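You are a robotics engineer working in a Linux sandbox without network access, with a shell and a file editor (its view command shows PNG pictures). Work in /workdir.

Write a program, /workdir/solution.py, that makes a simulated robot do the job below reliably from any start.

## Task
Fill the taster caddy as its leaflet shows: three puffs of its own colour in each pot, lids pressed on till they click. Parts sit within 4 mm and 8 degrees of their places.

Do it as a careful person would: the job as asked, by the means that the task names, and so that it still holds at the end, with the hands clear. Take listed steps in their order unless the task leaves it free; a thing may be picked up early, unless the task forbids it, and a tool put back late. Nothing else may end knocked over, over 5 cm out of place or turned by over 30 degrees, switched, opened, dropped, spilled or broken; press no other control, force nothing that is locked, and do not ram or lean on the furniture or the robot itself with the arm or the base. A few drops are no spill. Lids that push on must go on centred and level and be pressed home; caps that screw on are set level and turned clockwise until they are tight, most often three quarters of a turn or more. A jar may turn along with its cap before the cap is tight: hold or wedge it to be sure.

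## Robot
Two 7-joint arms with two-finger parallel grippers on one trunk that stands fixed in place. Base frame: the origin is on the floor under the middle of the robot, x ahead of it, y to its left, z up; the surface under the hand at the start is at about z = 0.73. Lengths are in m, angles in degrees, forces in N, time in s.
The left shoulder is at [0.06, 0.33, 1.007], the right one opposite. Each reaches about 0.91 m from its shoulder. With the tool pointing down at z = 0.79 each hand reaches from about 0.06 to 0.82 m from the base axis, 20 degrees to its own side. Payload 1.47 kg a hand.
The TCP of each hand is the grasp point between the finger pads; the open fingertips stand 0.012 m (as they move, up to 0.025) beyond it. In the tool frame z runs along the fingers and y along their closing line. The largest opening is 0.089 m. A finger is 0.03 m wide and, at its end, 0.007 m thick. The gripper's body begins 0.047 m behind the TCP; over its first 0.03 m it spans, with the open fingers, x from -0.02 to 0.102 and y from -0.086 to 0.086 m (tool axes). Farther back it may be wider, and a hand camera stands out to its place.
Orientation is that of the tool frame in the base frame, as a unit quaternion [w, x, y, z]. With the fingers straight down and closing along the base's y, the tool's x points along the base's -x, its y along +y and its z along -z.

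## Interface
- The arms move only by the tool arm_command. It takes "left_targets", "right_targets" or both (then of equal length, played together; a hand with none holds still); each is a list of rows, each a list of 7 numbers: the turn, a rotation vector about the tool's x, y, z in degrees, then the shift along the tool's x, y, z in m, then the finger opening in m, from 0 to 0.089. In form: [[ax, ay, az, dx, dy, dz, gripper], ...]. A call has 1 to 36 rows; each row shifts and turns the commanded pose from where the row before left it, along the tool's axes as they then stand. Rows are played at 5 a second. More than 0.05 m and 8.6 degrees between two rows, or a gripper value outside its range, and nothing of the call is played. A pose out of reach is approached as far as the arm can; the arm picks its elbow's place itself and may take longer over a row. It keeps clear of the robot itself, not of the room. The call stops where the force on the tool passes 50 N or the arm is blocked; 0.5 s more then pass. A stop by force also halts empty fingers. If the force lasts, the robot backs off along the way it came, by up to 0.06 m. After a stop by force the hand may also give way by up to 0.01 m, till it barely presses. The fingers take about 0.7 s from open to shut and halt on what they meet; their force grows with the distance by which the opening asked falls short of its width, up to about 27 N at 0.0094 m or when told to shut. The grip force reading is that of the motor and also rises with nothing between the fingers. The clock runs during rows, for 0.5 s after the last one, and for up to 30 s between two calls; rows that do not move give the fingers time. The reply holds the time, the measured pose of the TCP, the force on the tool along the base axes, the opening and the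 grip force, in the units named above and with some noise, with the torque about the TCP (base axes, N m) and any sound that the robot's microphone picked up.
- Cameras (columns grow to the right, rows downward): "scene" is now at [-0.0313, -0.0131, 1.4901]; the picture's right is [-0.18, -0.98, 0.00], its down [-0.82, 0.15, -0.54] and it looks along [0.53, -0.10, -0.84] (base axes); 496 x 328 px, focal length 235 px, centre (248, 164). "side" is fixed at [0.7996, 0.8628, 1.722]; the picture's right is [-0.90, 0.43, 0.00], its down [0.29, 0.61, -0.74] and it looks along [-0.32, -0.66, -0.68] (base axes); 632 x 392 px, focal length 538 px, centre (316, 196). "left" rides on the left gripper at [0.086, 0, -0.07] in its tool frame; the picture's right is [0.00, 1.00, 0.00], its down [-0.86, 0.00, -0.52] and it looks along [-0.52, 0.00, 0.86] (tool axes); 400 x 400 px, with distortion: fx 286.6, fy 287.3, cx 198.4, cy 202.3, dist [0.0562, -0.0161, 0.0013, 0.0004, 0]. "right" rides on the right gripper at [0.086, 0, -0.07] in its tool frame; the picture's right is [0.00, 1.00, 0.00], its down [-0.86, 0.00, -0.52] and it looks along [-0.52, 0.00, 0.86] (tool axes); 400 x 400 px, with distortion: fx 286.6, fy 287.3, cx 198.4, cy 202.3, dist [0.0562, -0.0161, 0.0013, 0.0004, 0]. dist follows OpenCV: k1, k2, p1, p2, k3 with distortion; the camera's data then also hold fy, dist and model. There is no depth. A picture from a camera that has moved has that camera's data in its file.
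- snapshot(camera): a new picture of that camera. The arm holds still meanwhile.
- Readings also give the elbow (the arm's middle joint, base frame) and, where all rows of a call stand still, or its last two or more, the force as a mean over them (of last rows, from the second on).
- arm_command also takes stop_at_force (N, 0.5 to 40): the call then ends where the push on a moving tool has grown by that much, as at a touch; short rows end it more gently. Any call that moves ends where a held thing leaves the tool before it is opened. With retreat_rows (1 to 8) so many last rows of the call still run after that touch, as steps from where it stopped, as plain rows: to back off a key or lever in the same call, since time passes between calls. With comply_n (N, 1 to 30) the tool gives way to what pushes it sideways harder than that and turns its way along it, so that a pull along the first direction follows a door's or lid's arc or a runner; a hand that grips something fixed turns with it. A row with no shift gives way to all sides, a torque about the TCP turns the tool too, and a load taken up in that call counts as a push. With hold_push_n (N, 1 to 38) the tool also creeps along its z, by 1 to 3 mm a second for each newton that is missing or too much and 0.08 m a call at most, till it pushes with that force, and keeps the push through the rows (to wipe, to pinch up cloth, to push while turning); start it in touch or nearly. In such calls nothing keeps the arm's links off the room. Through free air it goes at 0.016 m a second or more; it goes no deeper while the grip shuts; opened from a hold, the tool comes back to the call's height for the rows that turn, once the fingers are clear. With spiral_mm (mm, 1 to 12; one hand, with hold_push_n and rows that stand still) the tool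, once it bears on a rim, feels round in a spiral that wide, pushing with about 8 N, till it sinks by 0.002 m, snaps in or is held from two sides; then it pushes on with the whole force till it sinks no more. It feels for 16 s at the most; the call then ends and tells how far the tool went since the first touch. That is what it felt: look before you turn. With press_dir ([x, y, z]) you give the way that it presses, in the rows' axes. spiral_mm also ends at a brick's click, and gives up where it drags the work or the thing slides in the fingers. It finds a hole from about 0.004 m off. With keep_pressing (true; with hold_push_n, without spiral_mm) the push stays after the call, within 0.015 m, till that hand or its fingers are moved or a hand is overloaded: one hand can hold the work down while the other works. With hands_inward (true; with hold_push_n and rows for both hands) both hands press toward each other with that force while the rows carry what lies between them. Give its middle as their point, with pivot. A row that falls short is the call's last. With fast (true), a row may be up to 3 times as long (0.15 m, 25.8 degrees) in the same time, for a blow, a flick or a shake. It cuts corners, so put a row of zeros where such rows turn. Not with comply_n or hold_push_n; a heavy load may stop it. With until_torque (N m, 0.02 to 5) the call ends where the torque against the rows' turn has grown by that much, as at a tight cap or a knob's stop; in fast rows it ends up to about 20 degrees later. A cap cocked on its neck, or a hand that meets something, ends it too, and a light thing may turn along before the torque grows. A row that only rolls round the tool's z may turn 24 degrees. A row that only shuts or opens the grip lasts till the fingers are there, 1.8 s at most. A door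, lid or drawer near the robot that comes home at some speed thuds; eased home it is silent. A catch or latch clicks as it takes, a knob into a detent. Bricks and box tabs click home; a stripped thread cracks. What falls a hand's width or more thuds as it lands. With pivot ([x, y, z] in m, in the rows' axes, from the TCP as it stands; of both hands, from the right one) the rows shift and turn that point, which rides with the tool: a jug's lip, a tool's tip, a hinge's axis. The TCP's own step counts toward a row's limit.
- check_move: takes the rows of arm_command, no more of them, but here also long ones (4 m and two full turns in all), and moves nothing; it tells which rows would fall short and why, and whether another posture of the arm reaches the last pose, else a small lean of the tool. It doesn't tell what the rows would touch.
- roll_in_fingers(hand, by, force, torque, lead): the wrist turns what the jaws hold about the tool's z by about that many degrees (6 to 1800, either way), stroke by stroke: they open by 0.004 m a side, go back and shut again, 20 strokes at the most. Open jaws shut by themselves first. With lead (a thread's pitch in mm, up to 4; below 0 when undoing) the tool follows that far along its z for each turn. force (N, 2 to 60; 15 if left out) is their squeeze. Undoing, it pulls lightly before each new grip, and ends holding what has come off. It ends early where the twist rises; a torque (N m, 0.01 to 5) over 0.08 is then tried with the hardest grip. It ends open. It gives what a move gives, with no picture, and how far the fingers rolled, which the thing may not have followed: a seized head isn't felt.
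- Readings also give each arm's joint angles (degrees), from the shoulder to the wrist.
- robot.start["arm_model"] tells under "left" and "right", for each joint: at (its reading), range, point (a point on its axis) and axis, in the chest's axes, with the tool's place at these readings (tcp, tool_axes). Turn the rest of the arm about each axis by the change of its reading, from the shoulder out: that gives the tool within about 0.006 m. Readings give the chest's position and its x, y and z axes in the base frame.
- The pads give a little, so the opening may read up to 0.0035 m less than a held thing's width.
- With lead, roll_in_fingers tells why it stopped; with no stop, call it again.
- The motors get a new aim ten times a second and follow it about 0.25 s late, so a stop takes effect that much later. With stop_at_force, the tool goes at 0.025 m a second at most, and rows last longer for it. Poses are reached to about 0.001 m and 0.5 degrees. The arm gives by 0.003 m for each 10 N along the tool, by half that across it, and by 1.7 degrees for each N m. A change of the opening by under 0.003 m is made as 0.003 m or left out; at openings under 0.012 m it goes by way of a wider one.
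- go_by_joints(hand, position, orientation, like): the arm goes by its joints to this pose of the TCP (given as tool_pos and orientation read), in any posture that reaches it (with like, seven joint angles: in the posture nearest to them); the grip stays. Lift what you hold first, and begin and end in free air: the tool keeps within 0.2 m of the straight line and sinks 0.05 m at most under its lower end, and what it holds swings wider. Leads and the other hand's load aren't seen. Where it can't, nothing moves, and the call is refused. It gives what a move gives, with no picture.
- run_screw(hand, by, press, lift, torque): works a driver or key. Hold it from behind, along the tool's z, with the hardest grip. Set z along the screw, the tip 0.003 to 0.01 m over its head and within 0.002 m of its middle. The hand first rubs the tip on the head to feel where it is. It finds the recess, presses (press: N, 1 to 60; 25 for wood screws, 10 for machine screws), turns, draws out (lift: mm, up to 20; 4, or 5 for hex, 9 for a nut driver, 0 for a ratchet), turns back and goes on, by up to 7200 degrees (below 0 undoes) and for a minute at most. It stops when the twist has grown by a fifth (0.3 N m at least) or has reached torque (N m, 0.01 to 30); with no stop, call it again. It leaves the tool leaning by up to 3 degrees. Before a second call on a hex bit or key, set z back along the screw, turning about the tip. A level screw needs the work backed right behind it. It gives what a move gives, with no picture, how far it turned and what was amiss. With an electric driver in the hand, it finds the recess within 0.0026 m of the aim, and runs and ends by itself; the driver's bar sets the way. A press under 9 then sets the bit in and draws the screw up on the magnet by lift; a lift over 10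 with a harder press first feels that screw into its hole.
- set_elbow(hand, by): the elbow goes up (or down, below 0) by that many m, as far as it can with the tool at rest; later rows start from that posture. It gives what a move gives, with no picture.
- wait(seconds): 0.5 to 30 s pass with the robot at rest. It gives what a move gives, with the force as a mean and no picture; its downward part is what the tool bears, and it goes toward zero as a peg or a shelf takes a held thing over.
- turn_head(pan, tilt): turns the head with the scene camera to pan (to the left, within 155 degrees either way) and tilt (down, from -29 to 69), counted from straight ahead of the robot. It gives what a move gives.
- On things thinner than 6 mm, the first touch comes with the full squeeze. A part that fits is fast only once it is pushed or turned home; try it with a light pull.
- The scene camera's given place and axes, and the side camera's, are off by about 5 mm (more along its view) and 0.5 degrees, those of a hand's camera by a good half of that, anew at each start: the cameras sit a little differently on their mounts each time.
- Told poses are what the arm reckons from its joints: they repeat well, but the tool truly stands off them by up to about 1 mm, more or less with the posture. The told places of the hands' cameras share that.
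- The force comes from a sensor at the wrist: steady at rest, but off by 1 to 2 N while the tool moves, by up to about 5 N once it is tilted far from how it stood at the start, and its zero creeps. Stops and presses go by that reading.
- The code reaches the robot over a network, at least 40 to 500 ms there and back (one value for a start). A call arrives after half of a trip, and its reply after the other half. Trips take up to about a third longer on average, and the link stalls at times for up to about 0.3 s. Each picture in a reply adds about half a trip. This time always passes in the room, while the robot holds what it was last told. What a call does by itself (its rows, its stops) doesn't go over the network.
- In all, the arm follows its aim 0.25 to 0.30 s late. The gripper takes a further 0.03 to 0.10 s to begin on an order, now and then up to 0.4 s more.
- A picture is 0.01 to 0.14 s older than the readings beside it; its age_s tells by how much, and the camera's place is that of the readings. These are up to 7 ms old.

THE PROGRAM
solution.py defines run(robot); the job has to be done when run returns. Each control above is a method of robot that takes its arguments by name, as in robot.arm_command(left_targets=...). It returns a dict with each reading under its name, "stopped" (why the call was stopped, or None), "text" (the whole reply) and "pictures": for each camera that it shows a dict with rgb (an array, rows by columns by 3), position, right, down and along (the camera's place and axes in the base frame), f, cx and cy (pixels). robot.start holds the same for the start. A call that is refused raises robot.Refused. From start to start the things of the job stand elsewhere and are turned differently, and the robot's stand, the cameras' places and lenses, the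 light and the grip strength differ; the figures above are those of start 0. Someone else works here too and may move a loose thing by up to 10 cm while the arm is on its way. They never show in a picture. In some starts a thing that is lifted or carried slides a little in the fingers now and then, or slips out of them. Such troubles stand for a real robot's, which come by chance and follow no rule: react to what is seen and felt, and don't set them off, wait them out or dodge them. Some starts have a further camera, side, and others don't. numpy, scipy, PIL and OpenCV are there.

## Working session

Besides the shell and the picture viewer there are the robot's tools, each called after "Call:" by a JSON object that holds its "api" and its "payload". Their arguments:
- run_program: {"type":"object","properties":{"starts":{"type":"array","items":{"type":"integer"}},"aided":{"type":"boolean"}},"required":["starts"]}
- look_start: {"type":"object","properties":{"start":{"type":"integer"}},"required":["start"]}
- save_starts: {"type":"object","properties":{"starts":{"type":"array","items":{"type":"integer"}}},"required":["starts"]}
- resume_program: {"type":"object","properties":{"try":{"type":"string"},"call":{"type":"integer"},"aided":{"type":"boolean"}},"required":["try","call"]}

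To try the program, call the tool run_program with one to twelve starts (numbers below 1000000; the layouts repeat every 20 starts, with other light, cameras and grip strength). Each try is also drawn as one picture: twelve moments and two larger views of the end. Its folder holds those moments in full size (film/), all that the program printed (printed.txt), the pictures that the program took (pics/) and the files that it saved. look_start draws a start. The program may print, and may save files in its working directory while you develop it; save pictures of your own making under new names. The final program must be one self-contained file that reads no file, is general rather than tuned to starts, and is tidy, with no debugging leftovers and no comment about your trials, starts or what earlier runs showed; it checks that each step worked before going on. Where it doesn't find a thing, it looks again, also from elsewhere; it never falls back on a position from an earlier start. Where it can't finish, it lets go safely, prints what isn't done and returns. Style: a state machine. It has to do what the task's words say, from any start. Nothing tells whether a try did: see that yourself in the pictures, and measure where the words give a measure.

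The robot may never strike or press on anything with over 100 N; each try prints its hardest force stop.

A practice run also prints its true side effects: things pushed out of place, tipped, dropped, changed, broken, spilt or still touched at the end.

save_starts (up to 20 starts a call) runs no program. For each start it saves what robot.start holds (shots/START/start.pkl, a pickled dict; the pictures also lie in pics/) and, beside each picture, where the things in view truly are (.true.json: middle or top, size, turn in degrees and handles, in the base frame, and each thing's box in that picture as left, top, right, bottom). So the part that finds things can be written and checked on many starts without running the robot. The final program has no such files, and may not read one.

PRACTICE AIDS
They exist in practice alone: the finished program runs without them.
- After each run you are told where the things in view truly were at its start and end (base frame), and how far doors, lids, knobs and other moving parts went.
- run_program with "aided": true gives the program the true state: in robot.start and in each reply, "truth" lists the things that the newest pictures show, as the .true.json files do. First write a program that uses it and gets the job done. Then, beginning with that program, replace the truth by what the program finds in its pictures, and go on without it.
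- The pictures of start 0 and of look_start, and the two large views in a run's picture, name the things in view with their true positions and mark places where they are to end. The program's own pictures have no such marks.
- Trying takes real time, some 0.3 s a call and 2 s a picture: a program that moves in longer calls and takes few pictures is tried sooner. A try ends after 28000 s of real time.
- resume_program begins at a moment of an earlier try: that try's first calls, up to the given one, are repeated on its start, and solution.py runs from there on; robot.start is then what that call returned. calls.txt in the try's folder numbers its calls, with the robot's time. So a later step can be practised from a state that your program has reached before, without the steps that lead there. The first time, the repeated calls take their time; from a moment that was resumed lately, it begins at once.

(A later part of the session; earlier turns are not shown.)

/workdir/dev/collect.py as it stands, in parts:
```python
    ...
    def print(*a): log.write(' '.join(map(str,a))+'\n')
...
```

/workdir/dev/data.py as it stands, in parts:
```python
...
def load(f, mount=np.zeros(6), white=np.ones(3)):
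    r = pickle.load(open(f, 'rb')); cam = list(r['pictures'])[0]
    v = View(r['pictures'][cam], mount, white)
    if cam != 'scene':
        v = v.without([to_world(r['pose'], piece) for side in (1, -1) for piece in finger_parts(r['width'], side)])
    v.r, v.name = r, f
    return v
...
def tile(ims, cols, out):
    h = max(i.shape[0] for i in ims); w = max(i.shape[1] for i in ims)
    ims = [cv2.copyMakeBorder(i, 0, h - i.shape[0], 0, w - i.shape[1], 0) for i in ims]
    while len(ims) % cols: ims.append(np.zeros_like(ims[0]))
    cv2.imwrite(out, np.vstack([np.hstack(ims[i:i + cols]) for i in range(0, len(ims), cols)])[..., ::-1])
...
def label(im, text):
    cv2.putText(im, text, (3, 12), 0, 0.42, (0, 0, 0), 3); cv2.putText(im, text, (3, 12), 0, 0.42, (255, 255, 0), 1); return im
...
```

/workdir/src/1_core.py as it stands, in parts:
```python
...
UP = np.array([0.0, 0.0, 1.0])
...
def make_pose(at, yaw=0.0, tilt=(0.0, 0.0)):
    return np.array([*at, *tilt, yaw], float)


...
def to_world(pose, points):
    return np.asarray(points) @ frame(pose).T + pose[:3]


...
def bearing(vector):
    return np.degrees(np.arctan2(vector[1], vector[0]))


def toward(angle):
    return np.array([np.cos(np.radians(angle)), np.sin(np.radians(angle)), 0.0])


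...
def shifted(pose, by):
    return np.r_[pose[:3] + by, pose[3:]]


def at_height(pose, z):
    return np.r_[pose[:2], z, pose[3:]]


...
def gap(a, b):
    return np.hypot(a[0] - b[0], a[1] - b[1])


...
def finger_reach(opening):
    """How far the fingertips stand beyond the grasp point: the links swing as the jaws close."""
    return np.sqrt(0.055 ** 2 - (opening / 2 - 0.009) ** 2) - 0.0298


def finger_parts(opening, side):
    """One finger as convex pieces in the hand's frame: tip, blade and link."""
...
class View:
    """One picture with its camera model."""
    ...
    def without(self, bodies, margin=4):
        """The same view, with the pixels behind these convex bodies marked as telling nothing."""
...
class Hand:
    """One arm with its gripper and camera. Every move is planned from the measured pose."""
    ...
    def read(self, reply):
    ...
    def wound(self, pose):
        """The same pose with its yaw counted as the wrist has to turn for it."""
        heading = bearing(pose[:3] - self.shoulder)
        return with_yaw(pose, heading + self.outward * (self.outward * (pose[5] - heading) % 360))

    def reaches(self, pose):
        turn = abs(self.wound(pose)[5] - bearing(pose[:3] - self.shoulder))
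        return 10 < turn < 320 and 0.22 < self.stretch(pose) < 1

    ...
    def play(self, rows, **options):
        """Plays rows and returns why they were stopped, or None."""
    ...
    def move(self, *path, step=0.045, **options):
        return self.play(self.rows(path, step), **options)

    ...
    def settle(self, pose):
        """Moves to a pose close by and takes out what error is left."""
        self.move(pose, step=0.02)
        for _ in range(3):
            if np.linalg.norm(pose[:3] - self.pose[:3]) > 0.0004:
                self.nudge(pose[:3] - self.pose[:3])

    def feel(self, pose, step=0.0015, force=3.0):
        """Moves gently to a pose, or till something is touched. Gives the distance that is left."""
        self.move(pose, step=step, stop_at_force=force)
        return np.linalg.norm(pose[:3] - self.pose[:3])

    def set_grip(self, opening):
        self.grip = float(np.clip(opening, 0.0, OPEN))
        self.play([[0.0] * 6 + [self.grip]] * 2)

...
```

```bash
cd /workdir; cut -c1-200 runs/010_start0/log.txt; echo; sed -n '20,$p' runs/010_start3/log.txt | cut -c1-200
```

```text
[4 7s] find_caddy  -> CALIBRATE #1 
[35 54s] calibrate  -> SURVEY #11 
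[54 83s] survey  -> CHOOSE #17  bowl True pics 17
[61 94s] locate the yellow pot -> GRASP #19 at [ 0.376  -0.4239  0.7531] err [0.  0.1 0.1] tilt 15/15
[70 106s]    feel [-0.5 -0.  -0.5] f [ 0.1 -0.4  0. ]
[74 111s] grasp the yellow pot -> CARRY #20  right hand [ 15.   0. -90.] w 0.0484 hold [ -0.1   0.  -27.9] [0.5 0.1 0. ]
[77 115s] carry the yellow pot -> INSERT #21 at [0.4759 0.0969 0.7827] err [-0.1 -0.1 -1.3] tilt 1/0 right hand [ -1.   0. -20.] w 0.0484 hold [  0.2   0.3 -28.7] [ 0.   0.9 -0. ]
[80 121s]    feel [0.3 0.4 1.6] f [0.1 0.4 2.5]
[82 124s] insert the yellow pot -> CHECK #21 
[82 124s] check the yellow pot -> LOCATE #21 at [0.4752 0.0962 0.76  ] err [ -0.8  -0.8 -24. ] tilt 0/0
[83 124s]    check right hand would fall short: row 3 (row 3: joint 1 at its end (1 is at the shoulder); short by 0.006 m and 0.0 degrees; another posture of the arm reaches the last pose)
[84 124s]    check right hand would fall short: row 2, 3 (row 2: joint 1 at its end (1 is at the shoulder); short by 0.032 m and 12.0 degrees; another posture of the arm reaches the last pose)
[88 127s]    check right hand would fall short: row 2, 3, 4 (row 2: joint 1 at its end (1 is at the shoulder); short by 0.011 m and 14.0 degrees; another posture of the arm reaches the last pose)
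[89 127s]    check right hand would fall short: row 2, 3, 4 (row 2: joint 1 at its end (1 is at the shoulder); short by 0.015 m and 19.0 degrees; another posture of the arm reaches the last pose)
[90 127s]    check right hand would fall short: row 2, 3, 4 (row 2: joint 1 at its end (1 is at the shoulder); short by 0.019 m and 26.0 degrees; another posture of the arm reaches the last pose)
[93 136s] locate the yellow pot -> CHOOSE #23 at [0.4753 0.0966 0.7598] err [-0.7  0.6 -0.2] tilt 1/0
[94 136s]    check right hand would fall short: row 1 (row 1: joint 1 at its end (1 is at the shoulder); short by 0.021 m and 0.0 degrees; another posture of the arm reaches the last pose)
[95 136s]    check right hand would fall short: row 1 (row 1: joint 1 at its end (1 is at the shoulder); short by 0.021 m and 0.0 degrees; another posture of the arm reaches the last pose)
[96 136s]    check right hand would fall short: row 1 (row 1: joint 1 at its end (1 is at the shoulder); short by 0.004 m and 0.0 degrees; another posture of the arm reaches the last pose)
[97 136s]    check right hand would fall short: row 1 (row 1: joint 1 at its end (1 is at the shoulder); short by 0.021 m and 0.0 degrees; another posture of the arm reaches the last pose)
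[103 148s] locate the red pot -> GRASP #25 at [ 0.591  -0.3524  0.756 ] err [-0.  -0.4  0. ] tilt 1/0
[107 158s]    MOVED chilli pot [0.591, -0.352, 0.756] -> [0.575, -0.303, 0.756] tilt 0
[107 158s] !! GRASP, the red pot: it is no longer there
[109 161s] recover the red pot -> LOCATE #26 
[115 170s] locate the red pot -> SEARCH #28 at [ 0.591  -0.3524  0.756 ] err [ 16.  -49.4   0. ] tilt 0/0
[118 175s] search the red pot -> LOCATE #29 at [ 0.5755 -0.3013  0.7558] err [ 0.5  1.7 -0.2] tilt 1/0
[124 187s] locate the red pot -> GRASP #31 at [ 0.5749 -0.3027  0.7559] err [-0.1  0.3 -0.1] tilt 1/0
[133 201s]    feel [0.3 0.5 0.2] f [-0.2 -0.6 -0.2]
[139 208s] grasp the red pot -> CARRY #32  right hand [   0.    1. -100.] w 0.0487 hold [  0.3   0.  -26.5] [-0.2 -0.3  0. ]
[142 212s] carry the red pot -> INSERT #33 at [0.4757 0.0197 0.7806] err [ 0.7 -0.3 -2.4] tilt 1/1 right hand [  0.  -0. -40.] w 0.0487 hold [  1.3   0.  -28.7] [ 0.2  0.8 -0. ]
[147 219s]    feel [0.3 0.4 5.4] f [ 0.4 -1.1 -0.2]
[153 228s]    feel [ 0.2 -0.3  0.2] f [ 0.1 -0.5  0.6]
[155 230s] insert the red pot -> CHECK #33 
[155 230s] check the red pot -> LOCATE #33 at [0.4753 0.0203 0.7599] err [  0.3   0.3 -23.1] tilt 0/1
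[161 236s] locate the red pot -> CHOOSE #35 at [0.4754 0.0212 0.7594] err [ 0.4  0.2 -0.6] tilt 1/0
[167 244s] locate the green pot -> GRASP #37 at [ 0.3829 -0.3452  0.7559] err [-0.1 -0.2 -0.1] tilt 1/0
[174 255s]    feel [0.1 0.1 0.5] f [ 0.  -0.4  0. ]
[180 262s] grasp the green pot -> CARRY #38  right hand [ -0.   0. -70.] w 0.0493 hold [  0.1   0.  -26.9] [0.2 0.6 0. ]
[183 265s] carry the green pot -> INSERT #39 at [ 0.477  -0.0561  0.7823] err [-0.  -0.1 -1.7] tilt 0/1 right hand [ -0.  -0. -40.] w 0.0493 hold [  1.6  -0.1 -28.3] [0.4 0.  0. ]
[188 272s]    feel [ 0.8 -0.2  1.5] f [ 0.  -0.5 -0.4]
[190 275s] insert the green pot -> CHECK #39 
[190 275s] check the green pot -> LOCATE #39 at [ 0.4753 -0.0556  0.7598] err [ -1.7   0.4 -24.2] tilt 0/1
[196 282s] locate the green pot -> CHOOSE #41 at [ 0.475  -0.055   0.7603] err [-0.   0.   0.3] tilt 0/0
[200 293s] locate a yellow puff -> SEARCH #42 at [ 0.5701 -0.2634  0.75  ] err [ 103.1 -582.4   -0. ] tilt 0/0
[203 297s] search a yellow puff -> LOCATE #43 at [ 0.5741 -0.269   0.75  ] err [ 107.1 -588.    -0. ] tilt 0/0
[203 297s] locate a yellow puff -> SEARCH #43 at [ 0.5741 -0.269   0.75  ] err [ 107.1 -588.    -0. ] tilt 0/0
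[224 323s] search a yellow puff -> LOCATE #50 at [ 0.5689 -0.265   0.75  ] err [ 101.9 -584.     0. ] tilt 0/0
[228 334s] locate a yellow puff -> SEARCH #51 at [ 0.5689 -0.265   0.75  ] err [ 101.9 -584.     0. ] tilt 0/0
[249 362s] search a yellow puff -> LOCATE #58 at [ 0.5691 -0.2648  0.7501] err [ 102.1 -583.8    0.1] tilt 0/0
[253 372s] locate a yellow puff -> SEARCH #59 at [ 0.5691 -0.2648  0.7501] err [ 102.1 -583.8    0.1] tilt 0/0
[256 376s] search a yellow puff -> LOCATE #60 at [ 0.5741 -0.2685  0.75  ] err [ 107.1 -587.5   -0. ] tilt 0/0
[256 376s] locate a yellow puff -> SEARCH #60 at [ 0.5741 -0.2685  0.75  ] err [ 107.1 -587.5   -0. ] tilt 0/0
[277 404s] search a yellow puff -> LOCATE #67 at [ 0.5687 -0.1975  0.75  ] err [ 101.7 -516.5   -0. ] tilt 0/0
[280 407s] locate a yellow puff -> SEARCH #68 at [ 0.5687 -0.1975  0.75  ] err [ 101.7 -516.5   -0. ] tilt 0/0
[283 410s] search a yellow puff -> LOCATE #69 at [ 0.5687 -0.2623  0.75  ] err [ 101.7 -581.3    0. ] tilt 0/0
[287 422s] locate a yellow puff -> SEARCH #70 at [ 0.5687 -0.2623  0.75  ] err [ 101.7 -581.3    0. ] tilt 0/0
[314 457s] search a yellow puff -> LOCATE #79 at [ 0.569  -0.1931  0.75  ] err [ 102.  -512.1    0. ] tilt 0/0
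[317 460s] locate a yellow puff -> SEARCH #80 at [ 0.569  -0.1931  0.75  ] err [ 102.  -512.1    0. ] tilt 0/0
[317 460s] search a yellow puff -> GIVEN_UP #80 
[318 464s] !! Not in place: a yellow puff, a yellow puff, a yellow puff, a red puff, a red puff, a red puff, a green puff, a green puff, a green puff, the yellow lid, the red lid, the green lid, the s
[318 464s] end 80 pictures

[151 224s] locate the red pot -> CHOOSE #35 at [0.4742 0.1203 0.7605] err [-0.8  0.3  0.5] tilt 1/0
[157 232s] locate the green pot -> GRASP #37 at [ 0.4008 -0.1949  0.7563] err [-0.2  0.1  0.3] tilt 1/0
[166 243s]    feel [ 0.  -0.7  0.1] f [-0.5  0.2 -0.6]
[172 250s] grasp the green pot -> CARRY #38  right hand [  1.   1. -50.] w 0.0484 hold [ -0.8   0.  -27.1] [-0.8  0.5  0. ]
[175 253s] carry the green pot -> INSERT #39 at [0.4761 0.0432 0.7832] err [ 1.1 -0.8 -0.8] tilt 1/2 right hand [  1.  -1. -30.] w 0.0484 hold [  1.2  -0.3 -28.4] [ 0.  -0.4 -0. ]
[180 260s]    feel [1.  0.1 9.5] f [-0.2 -0.3  0.2]
[186 268s]    feel [0.2 0.3 0.2] f [-1.  -0.2  1.8]
[188 270s] insert the green pot -> CHECK #39 
[188 270s] check the green pot -> LOCATE #39 at [0.4755 0.0439 0.7603] err [  0.5  -0.1 -23.7] tilt 0/2
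[194 276s] locate the green pot -> CHOOSE #41 at [0.4754 0.0451 0.7606] err [0.4 0.1 0.6] tilt 0/0
[201 286s] locate a yellow puff -> GRASP #43 at [0.4666 0.4195 0.7509] err [-0.4  0.5  0.9] tilt 0/0
[208 295s]    feel [ 0.4 -0.9 -0. ] f [-0.3 -0.1  0.3]
[213 300s] !! GRASP, a yellow puff: it is not between the fingers
[215 302s] recover a yellow puff -> LOCATE #44 
[224 313s] locate a yellow puff -> GRASP #47 at [0.4673 0.4211 0.7469] err [ 0.3  2.1 -3.1] tilt 0/0
[228 320s] !! GRASP, a yellow puff: it is no longer there
[230 323s] recover a yellow puff -> LOCATE #48 
[239 333s] locate a yellow puff -> SEARCH #51 at [0.4639 0.4167 0.7461] err [-3.1 -2.3 -3.9] tilt 0/0
[242 336s] search a yellow puff -> LOCATE #52 at [0.4678 0.42   0.75  ] err [ 0.8  1.  -0. ] tilt 0/0
[248 342s] locate a yellow puff -> GRASP #54 at [0.4676 0.4198 0.7499] err [ 0.6  0.8 -0.1] tilt 0/0
[254 354s]    feel [ 0.4 -0.9 -0.3] f [-0.4 -0.5  0.1]
[259 360s] !! GRASP, a yellow puff: it is not between the fingers
[261 362s] recover a yellow puff -> LOCATE #55 
[267 368s] locate a yellow puff -> GRASP #57 at [0.4674 0.4212 0.747 ] err [ 0.4  2.2 -3. ] tilt 0/0
[271 375s] !! GRASP, a yellow puff: it is no longer there
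[273 378s] recover a yellow puff -> LOCATE #58 
[282 389s] locate a yellow puff -> SEARCH #61 at [0.4638 0.4165 0.7461] err [-3.2 -2.5 -3.9] tilt 0/0
[285 391s] search a yellow puff -> LOCATE #62 at [0.4651 0.4169 0.75  ] err [-1.9 -2.1 -0. ] tilt 0/0
[291 397s] locate a yellow puff -> GRASP #64 at [0.4649 0.4186 0.7507] err [-2.1 -0.4  0.7] tilt 0/0
[297 410s]    feel [ 0.4 -0.3  0.2] f [-0.7 -0.5  0.6]
[302 415s] !! GRASP, a yellow puff: it is not between the fingers
[304 418s] recover a yellow puff -> LOCATE #65 
[310 424s] locate a yellow puff -> GRASP #67 at [0.4642 0.4207 0.7461] err [-1.8  1.7 -3.9] tilt 0/0
[319 438s]    feel [-0.6  0.9 -0.2] f [-0.4 -0.5  0.4]
[325 444s] grasp a yellow puff -> CARRY #68  left hand [ 0.  0. 40.] w 0.0144 hold [-10.9   0.  -26.9] [-0.5 -0.2  0. ]
[328 447s] carry a yellow puff -> INSERT #69 at [0.4615 0.1952 0.8009] err [ 0.5  0.2 -1.1] tilt 1/1 | pot at [0.4739 0.1961 0.7612] err [-1.1  0.1  1.2] tilt 0/0 left hand [-0.  0. -0.] w 0.0144 hold
[330 453s]    feel [0.3 0.6 1. ] f [ 0.1 -0.6  1. ]
[332 455s] insert a yellow puff -> CHECK #69 
[335 457s]    MOVED cheese pot [0.475, 0.196, 0.76] -> [0.524, 0.196, 0.821] tilt 1
[335 457s] check a yellow puff -> CHOOSE #70 at [0.4633 0.1968 0.7552] err [-49.7   0.8 -68.8] tilt 0/3
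[338 460s]    MOVED cheese pot [0.524, 0.196, 0.821] -> [0.433, 0.452, 0.801] tilt 3
[341 464s]    MOVED cheese pot [0.433, 0.452, 0.801] -> [0.44, 0.449, 0.801] tilt 3
[341 464s] locate a yellow puff -> SEARCH #72 at [0.4396 0.4568 0.7501] err [-0.4 -0.2  0.1] tilt 0/0
[344 466s]    MOVED cheese pot [0.44, 0.449, 0.801] -> [0.449, 0.395, 0.845] tilt 13
[347 469s]    MOVED cheese pot [0.449, 0.395, 0.845] -> [0.438, 0.291, 0.845] tilt 14
[347 469s] search a yellow puff -> LOCATE #74 at [0.3983 0.4063 0.7499] err [-0.7  1.3 -0.1] tilt 0/0
[350 472s]    MOVED cheese pot [0.438, 0.291, 0.845] -> [0.395, 0.399, 0.8] tilt 2
[353 475s]    MOVED cheese pot [0.395, 0.399, 0.8] -> [0.403, 0.4, 0.8] tilt 2
[353 475s] locate a yellow puff -> SEARCH #76 at [0.3983 0.4063 0.7499] err [-0.7  1.3 -0.1] tilt 0/0
[356 478s]    MOVED cheese pot [0.403, 0.4, 0.8] -> [0.482, 0.417, 0.845] tilt 13
[356 478s] search a yellow puff -> LOCATE #77 at [0.4382 0.4578 0.75  ] err [-1.8  0.8  0. ] tilt 0/0
[359 480s]    MOVED cheese pot [0.482, 0.417, 0.845] -> [0.445, 0.452, 0.801] tilt 2
[362 483s]    MOVED cheese pot [0.445, 0.452, 0.801] -> [0.445, 0.461, 0.801] tilt 2
[362 483s] locate a yellow puff -> SEARCH #79 at [0.4382 0.4578 0.75  ] err [-1.8  0.8  0. ] tilt 0/0
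[365 487s]    MOVED cheese pot [0.445, 0.461, 0.801] -> [0.481, 0.417, 0.846] tilt 13
[365 487s] search a yellow puff -> LOCATE #80 at [0.4381 0.458  0.75  ] err [-1.9  1.   0. ] tilt 0/0
[368 490s]    MOVED cheese pot [0.481, 0.417, 0.846] -> [0.444, 0.454, 0.801] tilt 2
[371 493s]    MOVED cheese pot [0.444, 0.454, 0.801] -> [0.446, 0.461, 0.801] tilt 2
[374 498s]    MOVED cheese pot [0.446, 0.461, 0.801] -> [0.438, 0.449, 0.801] tilt 2
[374 498s] locate a yellow puff -> SEARCH #83 at [0.4391 0.4569 0.7501] err [-0.9 -0.1  0.1] tilt 0/0
[377 501s]    MOVED cheese pot [0.438, 0.449, 0.801] -> [0.448, 0.396, 0.844] tilt 14
[380 503s]    MOVED cheese pot [0.448, 0.396, 0.844] -> [0.438, 0.29, 0.846] tilt 13
[380 503s] search a yellow puff -> LOCATE #85 at [0.3984 0.4057 0.7499] err [-0.6  0.7 -0.1] tilt 0/0
[383 506s]    MOVED cheese pot [0.438, 0.29, 0.846] -> [0.395, 0.398, 0.8] tilt 2
[386 509s]    MOVED cheese pot [0.395, 0.398, 0.8] -> [0.404, 0.398, 0.801] tilt 2
[386 509s] locate a yellow puff -> SEARCH #87 at [0.3984 0.4057 0.7499] err [-0.6  0.7 -0.1] tilt 0/0
[389 512s]    MOVED cheese pot [0.404, 0.398, 0.801] -> [0.481, 0.418, 0.845] tilt 13
[389 512s] search a yellow puff -> LOCATE #88 at [0.438  0.4578 0.75  ] err [-2.   0.8  0. ] tilt 0/0
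[392 515s]    MOVED cheese pot [0.481, 0.418, 0.845] -> [0.445, 0.453, 0.8] tilt 2
[395 518s]    MOVED cheese pot [0.445, 0.453, 0.8] -> [0.445, 0.461, 0.801] tilt 2
[395 518s] locate a yellow puff -> SEARCH #90 at [0.438  0.4578 0.75  ] err [-2.   0.8  0. ] tilt 0/0
[398 522s]    MOVED cheese pot [0.445, 0.461, 0.801] -> [0.481, 0.417, 0.845] tilt 13
[398 522s] search a yellow puff -> LOCATE #91 at [0.438  0.4579 0.75  ] err [-2.   0.9  0. ] tilt 0/0
[401 525s]    MOVED cheese pot [0.481, 0.417, 0.845] -> [0.445, 0.454, 0.801] tilt 2
[404 528s]    MOVED cheese pot [0.445, 0.454, 0.801] -> [0.445, 0.46, 0.8] tilt 2
[404 528s] locate a yellow puff -> SEARCH #93 at [0.438  0.4579 0.75  ] err [-2.   0.9  0. ] tilt 0/0
[407 532s]    MOVED cheese pot [0.445, 0.46, 0.8] -> [0.481, 0.418, 0.845] tilt 13
[407 532s] search a yellow puff -> LOCATE #94 at [0.4385 0.4577 0.7501] err [-1.5  0.7  0.1] tilt 0/0
[410 534s]    MOVED cheese pot [0.481, 0.418, 0.845] -> [0.444, 0.452, 0.801] tilt 2
[413 538s]    MOVED cheese pot [0.444, 0.452, 0.801] -> [0.447, 0.461, 0.801] tilt 2
[416 543s]    MOVED cheese pot [0.447, 0.461, 0.801] -> [0.437, 0.45, 0.8] tilt 3
[416 543s] locate a yellow puff -> SEARCH #97 at [0.4389 0.457  0.7501] err [-1.1  0.   0.1] tilt 0/0
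[416 543s] search a yellow puff -> GIVEN_UP #97 
[417 546s] !! Not in place: a yellow puff, a yellow puff, a red puff, a red puff, a red puff, a green puff, a green puff, a green puff, the yellow lid, the red lid, the green lid, the sign
[417 546s] end 97 pictures
```

```bash
cd /workdir; cat >> dev/data.py <<'E'
def shots(run):
    out = []
    with open(f'/workdir/runs/{run}/shots.pkl', 'rb') as f:
        while True:
            try: out.append(pickle.load(f))
            except EOFError: return out
def view_of(r):
    v = View(r['pictures'][r['cam']], r['mount'], r['white']) if r['cam'] != 'scene' else View(r['pictures']['scene'])
    if r['cam'] != 'scene': v = v.without([to_world(r['pose'], piece) for side in (1, -1) for piece in finger_parts(r['width'], side)])
    v.r = r; return v
def show(run, ns, cols=4, out='/tmp/v/m.png', scale=1):
    S = {r['n']: r for r in shots(run)}
    tile([label(cv2.resize(S[n]['pictures'][S[n]['cam']]['rgb'][::-1, ::-1], None, fx=scale, fy=scale, interpolation=cv2.INTER_AREA if scale < 1 else cv2.INTER_CUBIC).copy(), f"{n} {S[n]['state']}") for n in ns], cols, out)
E
cat > dev/show.py <<'E'
import sys
exec(open('/workdir/dev/data.py').read())
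show(sys.argv[1], [int(a) for a in sys.argv[2].split(',')], int(sys.argv[3]) if len(sys.argv) > 3 else 4, scale=float(sys.argv[4]) if len(sys.argv) > 4 else 1)
E
python3 dev/show.py 010_start3 44,68,69,70; sed -n '209,214p;326,334p' runs/010_start3/calls.txt | cut -c1-260; python3 - <<'E'
exec(open('/workdir/dev/data.py').read())
for r in shots('010_start3')[67:71]:
    print(r['n'],r['pose'].round(4),r['width'],[(t['name'],t['centre'],t['tilt']) for t in r['truth'] if t['name'].startswith('cheese')])
E
```

```text
209 295.6 s arm_command
210 296.6 s arm_command
211 297.6 s arm_command
212 298.5 s arm_command
213 299.9 s arm_command
214 301.1 s arm_command
326 444.2 s check_move
327 446.6 s arm_command
328 446.8 s snapshot
329 447.9 s arm_command
330 452.7 s arm_command
331 454.1 s arm_command
332 455.2 s arm_command
333 455.4 s check_move
334 457.2 s arm_command
68 [ 0.4727  0.4272  0.8139  0.1076  0.0394 40.2403] 0.0296 [('cheese pot', [0.475, 0.196, 0.76], 0), ('cheese puff', [0.44, 0.457, 0.75], 0), ('cheese puff', [0.399, 0.405, 0.75], 0), ('cheese puff', [0.466, 0.419, 0.75], 0)]
69 [ 0.4724  0.1952  0.8278 -0.1146  0.0001 -0.1146] 0.0144 [('cheese pot', [0.475, 0.196, 0.76], 0), ('cheese puff', [0.44, 0.457, 0.75], 0), ('cheese puff', [0.399, 0.405, 0.75], 0), ('cheese puff', [0.461, 0.195, 0.802], 1)]
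70 [ 0.5234  0.1968  0.8492 -0.223  -2.0631  0.3438] 0.018 [('cheese pot', [0.524, 0.196, 0.821], 1), ('cheese puff', [0.44, 0.457, 0.75], 0), ('cheese puff', [0.399, 0.405, 0.75], 0), ('cheese puff', [0.513, 0.196, 0.824], 3)]
71 [ 0.4308  0.4516  0.8301  2.1204 -3.4644 30.1583] 0.018 [('cheese pot', [0.433, 0.452, 0.801], 3), ('cheese puff', [0.44, 0.457, 0.75], 0), ('cheese puff', [0.399, 0.405, 0.75], 0), ('cheese puff', [0.422, 0.446, 0.804], 4)]
```

View /tmp/v/m.png

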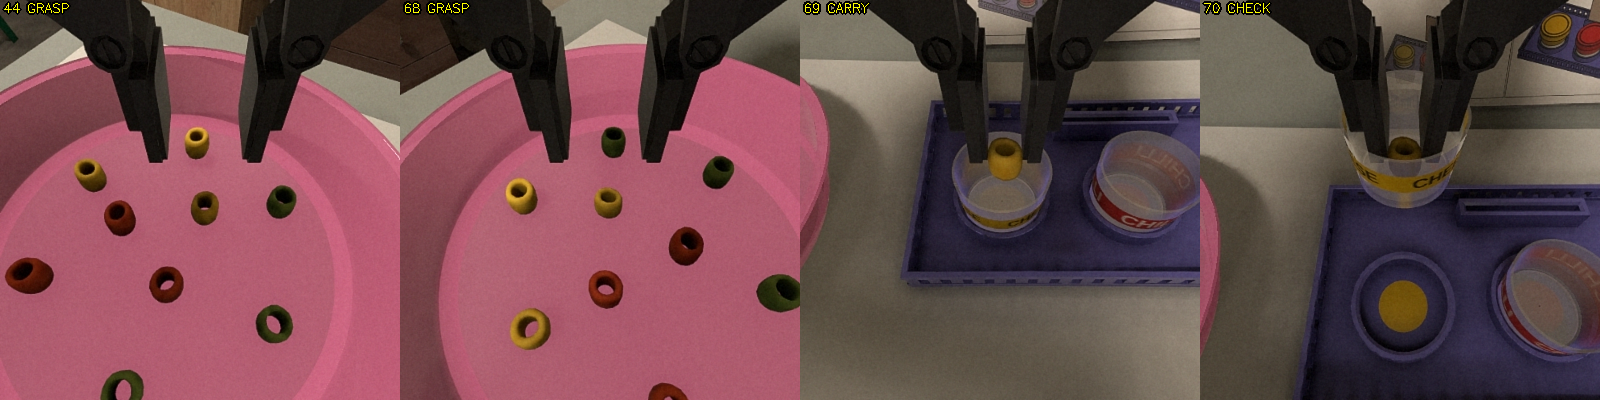

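```bash
cd /workdir; python3 - <<'E'
import pickle
s=pickle.load(open('shots/0/start.pkl','rb'))
m=s['arm_model']
for side in ('left','right'):
    print(side, {k:v for k,v in m[side].items() if k!='joints'} if isinstance(m[side],dict) else '')
    for j in (m[side]['joints'] if isinstance(m[side],dict) else m[side]): print('  ',j)
E
cat > dev/exp1.py <<'E'

def run(robot):
    log=open('log.txt','w',buffering=1)
    def say(*a): log.write(' '.join(map(str,a))+'\n')
    np.set_printoptions(suppress=True)
    R, L = Hand(robot,'right'), Hand(robot,'left')
    def go(H,p,z=0.87):
        p=H.wound(p); H.move(at_height(H.pose,max(z,H.pose[2])),at_height(p,max(z,p[2])),p)
    def truth(name):
        t=robot.snapshot(camera='left')['truth']; return [a for a in t if name in a['name']]
    go(R,make_pose([0.34,-0.47,1.0],-50),1.0)
    pot=np.array([0.475,0.196,0.76])
    L.set_grip(0.0125); go(L,make_pose([*pot[:2],0.83],0))
    for yaw in (0,37):
      for w in (0.0125,0.0165,0.0205,0.0245,0.0285):
        L.set_grip(0.04); L.set_grip(w); e=finger_reach(w)
        L.settle(make_pose([*pot[:2],0.781+e],yaw))
        L.feel(make_pose([*pot[:2],0.752+e],yaw),step=0.001,force=2)
        say('probe yaw',yaw,'w',L.width,'corner r',round(np.hypot(15,L.width*500+7),1),'depth',round((0.778+e-L.pose[2])*1e3,1),((L.pose[:2]-pot[:2])*1e3).round(1),L.force)
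        L.set_grip(0.006); L.move(make_pose([*pot[:2],0.825],yaw),step=0.005)
        t=truth('cheese pot'); say('   ',t[0]['centre']); pot=np.array(t[0]['centre'])
        if pot[2]>0.765: return
    go(L,make_pose([0.46,0.39,0.93],30)); P=sorted(truth('puff'),key=lambda a:a['centre'][0])
    for a,(depth,ask,off,drop) in zip(P,((3,.0125,0,6),(4,.0125,0,10),(5,.0125,0,14),(6,.0125,0,18),(4,.0125,10.5,10),(5,.0125,10.5,14),(4,.010,10.5,14),(3,.009,10.5,12),(8,.0125,10.5,14))):
        c=np.array(a['centre']); L.set_grip(0.03); yaw=bearing(c-[0.46,0.395,0])
        if not L.reaches(make_pose(c,yaw)): yaw+=180
        g=make_pose([*(c-off*1e-3*toward(yaw))[:2],0.758-depth*1e-3+finger_reach(0.0145)],yaw); g=L.wound(g)
        go(L,shifted(g,0.02*UP),0.84); L.settle(g); L.set_grip(ask); w0,f0=L.width,L.squeeze; z0=L.pose[2]
        st=L.move(shifted(g,0.04*UP),step=0.02)
        t=min(truth(a['name']),key=lambda b:gap(b['centre'],c))
        say('grip depth',round((0.758+finger_reach(.0145)-z0)*1e3,1),'ask',ask,'off',off,'w',w0,f0,'lifted',L.width,L.squeeze,round((t['centre'][2]-0.75)*1e3),t['tilt'],st and st[:50])
        L.settle(shifted(g,drop*1e-3*UP)); L.set_grip(0.017); w1=L.width; L.play([[0]*6+[L.grip]]*2); L.move(shifted(g,0.045*UP),step=0.01)
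        t=min(truth(a['name']),key=lambda b:gap(b['centre'],c))
        say('   drop',drop,'w',w1,((t['centre']-c)*1e3).round(),t['tilt'])
E
cat src/1_core.py dev/exp1.py > solution.py
```

```text
left {'at': [37.91, -20.35, -15.03, 119.86, -5.29, 79.95, -155.32], 'range': [[-175.0, 175.0], [-116.0, 118.0], [-175.0, 175.0], [-3.0, 181.0], [-175.0, 175.0], [-95.0, 178.0], [-175.0, 175.0]], 'point': [[0.06, 0.33, 0.0], [0.06, 0.33, 0.0], [-0.0204, 0.3926, 0.2747], [0.0255, 0.3741, 0.2923], [0.3471, 0.234, 0.3082], [0.3471, 0.234, 0.3082], [0.4161, 0.2023, 0.2111]], 'axis': [[0.0, 0.0, -1.0], [0.6144, 0.789, 0.0], [0.2744, -0.2137, -0.9376], [0.4016, 0.9114, -0.0902], [-0.8944, 0.4115, 0.1755], [0.418, 0.9084, 0.0006], [0.0006, -0.0009, 1.0]], 'slides': [False, False, False, False, False, False, False], 'tcp': [0.416, 0.2024, 0.0613], 'tool_axes': [[-1.0, 0.0005, 0.0006], [0.0005, 1.0, 0.0009], [-0.0006, 0.0009, -1.0]]}Traceback (most recent call last):
  File "<stdin>", line 6, in <module>
KeyError: 'joints'
```

Call:
{"api": "resume_program", "payload": {"try": "010_start3", "call": 193, "aided": true}}

```text
start 3: the program ran to its end; ended at 597 s after 237 calls; force stops 0; side effects: taster puff chilli0 broken; picture: runs/011_start3/film.png
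truly, at the start (base frame, m): cheese pot middle [0.303, -0.138, 0.756], turned 70.0 degrees; cheese puff middle [0.44, 0.457, 0.75], turned 48.0 degrees; cheese puff middle [0.399, 0.405, 0.75], turned -173.0 degrees; cheese puff middle [0.467, 0.419, 0.75], turned 59.0 degrees; chilli pot middle [0.596, -0.208, 0.756], turned 99.0 degrees; chilli puff middle [0.431, 0.392, 0.75], turned 155.0 degrees; chilli puff middle [0.414, 0.347, 0.75], turned 119.0 degrees; chilli puff middle [0.472, 0.375, 0.75], turned -62.0 degrees; seaweed pot middle [0.401, -0.195, 0.756], turned 93.0 degrees; seaweed puff middle [0.501, 0.444, 0.75], turned 173.0 degrees; seaweed puff middle [0.522, 0.385, 0.75], turned 153.0 degrees; seaweed puff middle [0.48, 0.333, 0.75], turned -161.0 degrees; taster sign middle [0.574, -0.13, 0.773], turned -90.0 degrees; yellow pot lid middle [0.424, -0.083, 0.743], turned -11.0 degrees; red pot lid middle [0.52, -0.145, 0.743], turned -174.0 degrees; green pot lid middle [0.483, -0.245, 0.743], turned -90.0 degrees
truly, at the end (base frame, m): cheese pot middle [0.475, 0.197, 0.76], turned 82.0 degrees; cheese puff middle [0.44, 0.458, 0.75], turned 43.0 degrees; cheese puff middle [0.399, 0.406, 0.75], turned -171.0 degrees; cheese puff middle [0.449, 0.422, 0.749], turned 81.0 degrees; chilli pot middle [0.475, 0.12, 0.76], turned 159.0 degrees; chilli puff middle [0.431, 0.392, 0.75], turned 164.0 degrees; chilli puff middle [0.416, 0.346, 0.75], turned 119.0 degrees; chilli puff middle [0.471, 0.376, 0.75], turned -65.0 degrees; seaweed pot middle [0.475, 0.045, 0.76], turned 104.0 degrees; seaweed puff middle [0.504, 0.43, 0.749], turned 167.0 degrees; seaweed puff middle [0.522, 0.384, 0.75], turned 148.0 degrees; seaweed puff middle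 [0.464, 0.323, 0.749], turned 110.0 degrees; taster sign middle [0.574, -0.13, 0.773], turned -90.0 degrees; yellow pot lid middle [0.424, -0.083, 0.743], turned -11.0 degrees; red pot lid middle [0.52, -0.145, 0.743], turned -174.0 degrees; green pot lid middle [0.483, -0.245, 0.743], turned -90.0 degrees
```

```bash
cd /workdir; cat $(ls -d runs/011*)/log.txt
```

```text
probe yaw 0 w 0.0124 corner r 20.0 depth 22.6 [-0.3 -0.4] [-0.6  0.1  0.1]
    [0.475, 0.195, 0.76]
probe yaw 0 w 0.0168 corner r 21.5 depth 8.5 [-0.2 -0.2] [-0.7  0.2  0.1]
    [0.475, 0.195, 0.76]
probe yaw 0 w 0.0204 corner r 22.8 depth 0.8 [ 0.8 -0.3] [-0.4 -0.5  1. ]
    [0.475, 0.195, 0.76]
probe yaw 0 w 0.024 corner r 24.2 depth 0.5 [ 0.2 -0.3] [-0.6 -0.7  0.8]
    [0.475, 0.195, 0.76]
probe yaw 0 w 0.0284 corner r 26.0 depth 0.6 [0.2 0.3] [-0.4 -0.7  0.5]
    [0.475, 0.195, 0.76]
probe yaw 37 w 0.012 corner r 19.8 depth 26.4 [0.4 0.2] [-0.7 -0.4  1.4]
    [0.476, 0.195, 0.76]
probe yaw 37 w 0.016 corner r 21.2 depth 8.8 [ 0.2 -0.5] [-1.  -0.6  1.3]
    [0.475, 0.196, 0.76]
probe yaw 37 w 0.0204 corner r 22.8 depth 1.4 [ 0.1 -0.1] [-0.3 -0.8  1.1]
    [0.475, 0.196, 0.76]
probe yaw 37 w 0.0244 corner r 24.4 depth 0.6 [ 1.  -0.3] [-0.8 -0.1  1.1]
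    [0.475, 0.196, 0.76]
probe yaw 37 w 0.028 corner r 25.8 depth 0.5 [ 0.4 -0.2] [-0.4 -0.4  1.2]
    [0.475, 0.197, 0.76]
grip depth 3.3 ask 0.0125 off 0 w 0.0128 0.5 lifted 0.0128 0.7 40 0 None
   drop 6 w 0.0168 [0. 1. 0.] 0
grip depth 3.4 ask 0.0125 off 0 w 0.0128 0.9 lifted 0.0128 0.4 39 0 None
   drop 10 w 0.0168 [ 2. -1.  0.] 0
grip depth 4.9 ask 0.0125 off 0 w 0.0108 0.0 lifted 0.0124 0.0 0 0 None
   drop 14 w 0.0172 [0. 0. 0.] 0
grip depth 5.3 ask 0.0125 off 0 w 0.014 3.1 lifted 0.014 2.7 39 0 None
   drop 18 w 0.0172 [0. 1. 0.] 0
grip depth 3.3 ask 0.0125 off 10.5 w 0.0128 0.5 lifted 0.0128 0.6 39 0 None
   drop 10 w 0.0168 [-18.   3.  -1.] 90
grip depth 4.5 ask 0.0125 off 10.5 w 0.0224 0.2 lifted 0.0132 1.9 16 0 stopped in row 1 (left hand): the held thing left 
   drop 14 w 0.0168 [-1.  1.  0.] 0
grip depth 3.3 ask 0.01 off 10.5 w 0.0128 9.1 lifted 0.0128 9.2 40 1 None
   drop 14 w 0.0168 [-16. -10.  -1.] 90
grip depth 2.8 ask 0.009 off 10.5 w 0.0116 9.5 lifted 0.0116 8.8 40 1 None
   drop 12 w 0.0176 [  3. -14.  -1.] 90
grip depth 8.3 ask 0.0125 off 10.5 w 0.0144 4.4 lifted 0.0144 4.1 41 0 None
   drop 14 w 0.0168 [ 0. -1.  0.] 0
```

```bash
cd /workdir; ls runs/011_start3/pics | grep png | tr '\n' ' '; python3 - <<'E'
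exec(open('/workdir/dev/data.py').read())
fs=sorted(glob.glob('runs/011_start3/pics/*left.png'))[-18:]
ims=[label(cv2.resize(cv2.imread(f)[::-1,::-1,::-1][60:260,100:300],None,fx=2,fy=2,interpolation=cv2.INTER_CUBIC)*1,f[-12:]) for f in (fs[0],fs[4],fs[6],fs[8])]
tile([np.clip(i*1.6,0,255).astype(np.uint8) for i in ims],4,'/tmp/v/m.png')
E
```

```text
240_left.png 250_left.png 260_left.png 271_left.png 278_left.png 289_left.png 300_left.png 308_left.png 316_left.png 325_left.png 327_left.png 336_left.png 345_left.png 354_left.png 359_left.png 369_left.png 377_left.png 387_left.png 394_left.png 403_left.png 412_left.png 421_left.png 426_left.png 436_left.png 444_left.png 454_left.png 462_left.png 471_left.png 476_left.png 
```

View /tmp/v/m.png

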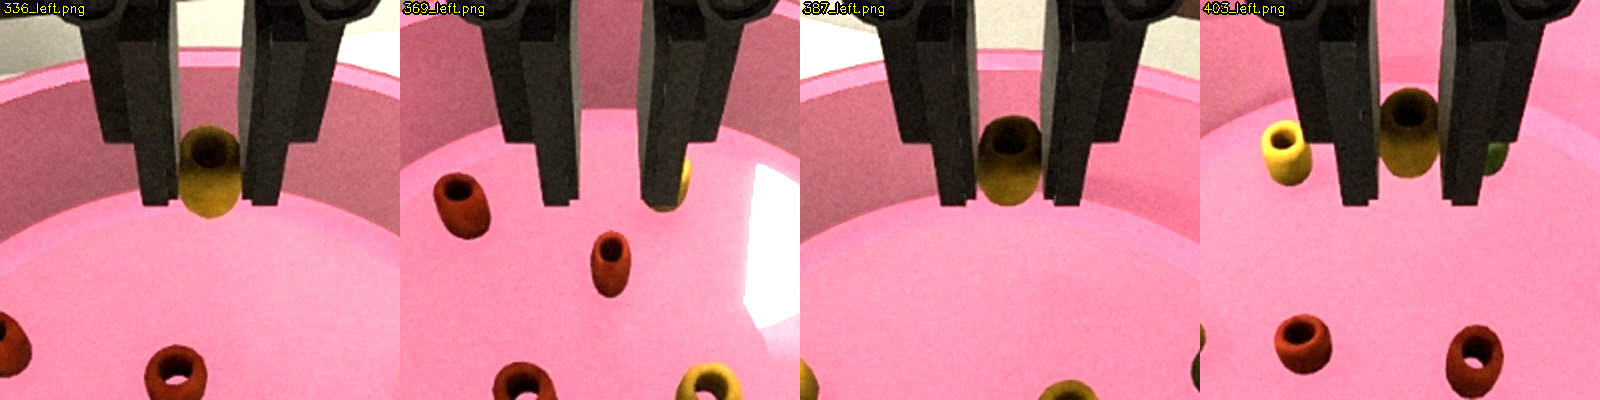

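```bash
cd /workdir; cat > dev/exp1.py <<'E'

def run(robot):
    log=open('log.txt','w',buffering=1)
    def say(*a): log.write(' '.join(map(str,a))+'\n')
    np.set_printoptions(suppress=True)
    R, L = Hand(robot,'right'), Hand(robot,'left')
    def go(H,p,z=0.87):
        p=H.wound(p); H.move(at_height(H.pose,max(z,H.pose[2])),at_height(p,max(z,p[2])),p)
    def truth(name):
        t=robot.snapshot(camera='left')['truth']; return [a for a in t if name in a['name']]
    go(R,make_pose([0.34,-0.47,1.0],-50),1.0)
    for end in (0.0125,0.02):
      out=[]
      for w in (0.089,0.08,0.07,0.06,0.05,0.04,0.03,0.025):
        L.set_grip(w); L.set_grip(w); L.grip=end; L.play([[0,0,0,0.001,0,0,end]]); a=(L.width,L.squeeze); L.play([[0,0,0,-0.001,0,0,end]]); out.append((w,*a,L.width))
      say('free',end,out)
    go(L,make_pose([0.46,0.39,0.93],30)); P=sorted(truth('puff'),key=lambda a:a['centre'][0])
    S=dict(direct=[[.0125]],steps=[[.019],[.0157],[.0125]],ramp=[[.026,.022,.019,.0157,.0125]],near=[[.018],[.0125]],soft=[[.0135]])
    for a,(name,depth) in zip(P,(('direct',5),('direct',8),('steps',5),('steps',8),('ramp',5),('near',5),('near',8),('soft',5),('soft',8))):
        c=np.array(a['centre']); L.set_grip(0.03); yaw=bearing(c-[0.46,0.395,0])
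        if not L.reaches(make_pose(c,yaw)): yaw+=180
        g=L.wound(make_pose([*c[:2],0.758-depth*1e-3+finger_reach(0.0145)],yaw))
        go(L,shifted(g,0.02*UP),0.84); L.settle(g); out=[]
        for k in range(10):
            L.heard=''
            for call in S[name]:
                L.play([[0]*6+[w] for w in call]+[[0]*6+[call[-1]]]); L.grip=call[-1]
            out.append(f'{L.width*1e3:.1f}/{L.squeeze}{L.heard}')
            L.set_grip(0.03)
        say(name,depth,a['name'],*out)
    go(L,make_pose([0.46,0.39,0.93],30)); truth('puff')
E
cat src/1_core.py dev/exp1.py > solution.py
```

```text
(no output)
```

Call:
{"api": "resume_program", "payload": {"try": "010_start3", "call": 193, "aided": true}}

```text
start 3: the program ran to its end; ended at 789 s after 360 calls; force stops 1, the hardest at 50 N; side effects: taster puff chilli0 on the floor; taster puff cheese1 broken; taster puff seaweed1 broken; picture: runs/012_start3/film.png
truly, at the start (base frame, m): cheese pot middle [0.303, -0.138, 0.756], turned 70.0 degrees; cheese puff middle [0.44, 0.457, 0.75], turned 48.0 degrees; cheese puff middle [0.399, 0.405, 0.75], turned -173.0 degrees; cheese puff middle [0.467, 0.419, 0.75], turned 59.0 degrees; chilli pot middle [0.596, -0.208, 0.756], turned 99.0 degrees; chilli puff middle [0.431, 0.392, 0.75], turned 155.0 degrees; chilli puff middle [0.414, 0.347, 0.75], turned 119.0 degrees; chilli puff middle [0.472, 0.375, 0.75], turned -62.0 degrees; seaweed pot middle [0.401, -0.195, 0.756], turned 93.0 degrees; seaweed puff middle [0.501, 0.444, 0.75], turned 173.0 degrees; seaweed puff middle [0.522, 0.385, 0.75], turned 153.0 degrees; seaweed puff middle [0.48, 0.333, 0.75], turned -161.0 degrees; taster sign middle [0.574, -0.13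, 0.773], turned -90.0 degrees; yellow pot lid middle [0.424, -0.083, 0.743], turned -11.0 degrees; red pot lid middle [0.52, -0.145, 0.743], turned -174.0 degrees; green pot lid middle [0.483, -0.245, 0.743], turned -90.0 degrees
truly, at the end (base frame, m): cheese pot middle [0.475, 0.196, 0.76], turned 81.0 degrees; cheese puff middle [0.44, 0.457, 0.75], turned 47.0 degrees; cheese puff middle [0.399, 0.405, 0.75], turned -166.0 degrees; cheese puff middle [0.467, 0.419, 0.75], turned 41.0 degrees; chilli pot middle [0.475, 0.12, 0.76], turned 159.0 degrees; chilli puff middle [-0.308, 0.86, 0.007], turned 140.0 degrees; chilli puff middle [0.414, 0.347, 0.75], turned 119.0 degrees; chilli puff middle [0.471, 0.375, 0.75], turned -62.0 degrees; seaweed pot middle [0.475, 0.045, 0.76], turned 104.0 degrees; seaweed puff middle [0.501, 0.444, 0.75], turned 172.0 degrees; seaweed puff middle [0.522, 0.386, 0.75], turned 149.0 degrees; seaweed puff middle [0.48, 0.333, 0.75], turned -161.0 degrees; taster sign middle [0.574, -0.13, 0.773], turned -90.0 degrees; yellow pot lid middle [0.424, -0.083, 0.743], turned -11.0 degrees; red pot lid middle [0.52, -0.145, 0.743], turned -174.0 degrees; green pot lid middle [0.483, -0.245, 0.743], turned -90.0 degrees
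```

```bash
cd /workdir; cat $(ls -d runs/012*)/log.txt
```

```text
free 0.0125 [(0.089, 0.0128, 0.0, 0.0128), (0.08, 0.0124, 0.2, 0.0124), (0.07, 0.0128, 0.1, 0.0128), (0.06, 0.0128, 0.1, 0.0128), (0.05, 0.0128, 0.1, 0.0124), (0.04, 0.0124, 0.0, 0.0124), (0.03, 0.0124, 0.0, 0.0124), (0.025, 0.0124, 0.1, 0.0124)]
free 0.02 [(0.089, 0.02, 0.1, 0.02), (0.08, 0.02, 0.0, 0.02), (0.07, 0.0196, 0.0, 0.0196), (0.06, 0.0196, 0.1, 0.0196), (0.05, 0.0196, 0.0, 0.0196), (0.04, 0.0196, 0.1, 0.0196), (0.03, 0.0196, 0.0, 0.0196), (0.025, 0.0196, 0.0, 0.0196)]
direct 5 cheese puff 10.8/27.0 12.0/0.0 12.0/0.1 12.0/0.0 12.0/0.0 12.0/0.3 12.0/0.1 12.0/0.0 12.0/0.1 12.0/0.1
direct 8 chilli puff 14.4/4.9 14.4/5.9 14.4/6.2 14.4/7.0 14.4/6.1 14.4/5.9 14.4/6.8 14.4/5.4 14.4/6.0 14.4/5.6
steps 5 chilli puff 12.0/0.0 12.0/0.0 12.0/0.0 12.0/0.0 12.0/0.0 12.0/0.0 12.0/0.0 12.0/0.2 12.0/0.1 12.0/0.1
steps 8 cheese puff 14.4/4.7 14.4/5.1 14.4/5.6 14.4/5.1 14.4/4.8 14.4/5.9 14.4/4.8 14.4/5.1 14.4/6.3 14.4/3.8
ramp 5 cheese puff 14.0/3.5 14.0/3.0 14.0/3.8 14.0/4.0 14.0/3.9 13.6/3.4 14.4/5.8 14.4/3.7 14.4/3.8 14.4/3.8
near 5 chilli puff 14.0/5.6 14.4/3.8 14.4/5.7 14.4/3.8 14.4/4.9 14.4/5.9 14.4/3.6 14.4/4.5 14.4/6.2 14.4/3.7
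near 8 seaweed puff 14.8/6.0 14.8/5.9 14.8/5.8 14.8/5.9 14.8/5.2 14.8/5.2 14.8/5.1 14.8/5.3 14.8/5.9 14.8/5.8
soft 5 seaweed puff 14.0/1.6 14.4/0.6 14.0/2.0 14.4/1.1 14.0/2.5 14.4/0.7 14.0/1.7 14.4/1.0 14.0/2.3 14.4/1.3
soft 8 seaweed puff 14.4/2.6 14.4/3.0 14.4/2.5 14.4/2.3 14.4/2.9 14.4/3.2 14.4/2.7 14.4/2.7 13.6/0.1 13.6/0.1
```

```bash
cd /workdir; python3 - <<'E'
s=open('dev/exp1.py').read()
s=s.replace("    go(R,make_pose([0.34,-0.47,1.0],-50),1.0)\n","""    play=Hand.play
    def play2(h,rows,**k):
        r=play(h,rows,**k)
        if r: say('   STOP',r[:150],h.pose.round(4),h.force,h.width)
        return r
    Hand.play=play2
    go(R,make_pose([0.34,-0.47,1.0],-50),1.0)
""")
s=s.replace("go(L,shifted(g,0.02*UP),0.84); L.settle(g); out=[]","go(L,shifted(g,0.02*UP),0.84); e=(L.pose-g).round(4); L.settle(g); out=[]; say('  at',g.round(3),e,(L.pose-g).round(4),L.width)")
s=s.replace("(('direct',5),('direct',8),('steps',5),('steps',8),('ramp',5),('near',5),('near',8),('soft',5),('soft',8))):","(('direct',5),('direct',8),('steps',5),('steps',6),('steps',7),('near',6),('near',6),('ramp',6),('ramp',6))):")
s=s.replace("for k in range(10):","for k in range(10 if P.index(a)<3 else 30):")
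open('dev/exp1.py','w').write(s)
E
cat src/1_core.py dev/exp1.py > solution.py
```

```text
(no output)
```

Call:
{"api": "resume_program", "payload": {"try": "010_start3", "call": 193, "aided": true}}

```text
start 3: the program ran to its end; ended at 1324 s after 738 calls; force stops 0; side effects: taster puff chilli0 broken; taster puff seaweed1 broken; picture: runs/013_start3/film.png
truly, at the start (base frame, m): cheese pot middle [0.303, -0.138, 0.756], turned 70.0 degrees; cheese puff middle [0.44, 0.457, 0.75], turned 48.0 degrees; cheese puff middle [0.399, 0.405, 0.75], turned -173.0 degrees; cheese puff middle [0.467, 0.419, 0.75], turned 59.0 degrees; chilli pot middle [0.596, -0.208, 0.756], turned 99.0 degrees; chilli puff middle [0.431, 0.392, 0.75], turned 155.0 degrees; chilli puff middle [0.414, 0.347, 0.75], turned 119.0 degrees; chilli puff middle [0.472, 0.375, 0.75], turned -62.0 degrees; seaweed pot middle [0.401, -0.195, 0.756], turned 93.0 degrees; seaweed puff middle [0.501, 0.444, 0.75], turned 173.0 degrees; seaweed puff middle [0.522, 0.385, 0.75], turned 153.0 degrees; seaweed puff middle [0.48, 0.333, 0.75], turned -161.0 degrees; taster sign middle [0.574, -0.13, 0.773], turned -90.0 degrees; yellow pot lid middle [0.424, -0.083, 0.743], turned -11.0 degrees; red pot lid middle [0.52, -0.145, 0.743], turned -174.0 degrees; green pot lid middle [0.483, -0.245, 0.743], turned -90.0 degrees
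truly, at the end (base frame, m): cheese pot middle [0.475, 0.196, 0.76], turned 81.0 degrees; cheese puff middle [0.441, 0.456, 0.75], turned 40.0 degrees; cheese puff middle [0.399, 0.405, 0.75], turned -167.0 degrees; cheese puff middle [0.467, 0.419, 0.75], turned 57.0 degrees; chilli pot middle [0.475, 0.12, 0.76], turned 159.0 degrees; chilli puff middle [0.431, 0.392, 0.75], turned 164.0 degrees; chilli puff middle [0.414, 0.348, 0.75], turned 118.0 degrees; chilli puff middle [0.472, 0.376, 0.75], turned -68.0 degrees; seaweed pot middle [0.475, 0.045, 0.76], turned 104.0 degrees; seaweed puff middle [0.501, 0.444, 0.75], turned 170.0 degrees; seaweed puff middle [0.521, 0.384, 0.75], turned 149.0 degrees; seaweed puff middle [0.479, 0.338, 0.75], turned -160.0 degrees; taster sign middle [0.574, -0.13, 0.773], turned -90.0 degrees; yellow pot lid middle [0.424, -0.083, 0.743], turned -11.0 degrees; red pot lid middle [0.52, -0.145, 0.743], turned -174.0 degrees; green pot lid middle [0.483, -0.245, 0.743], turned -90.0 degrees
```

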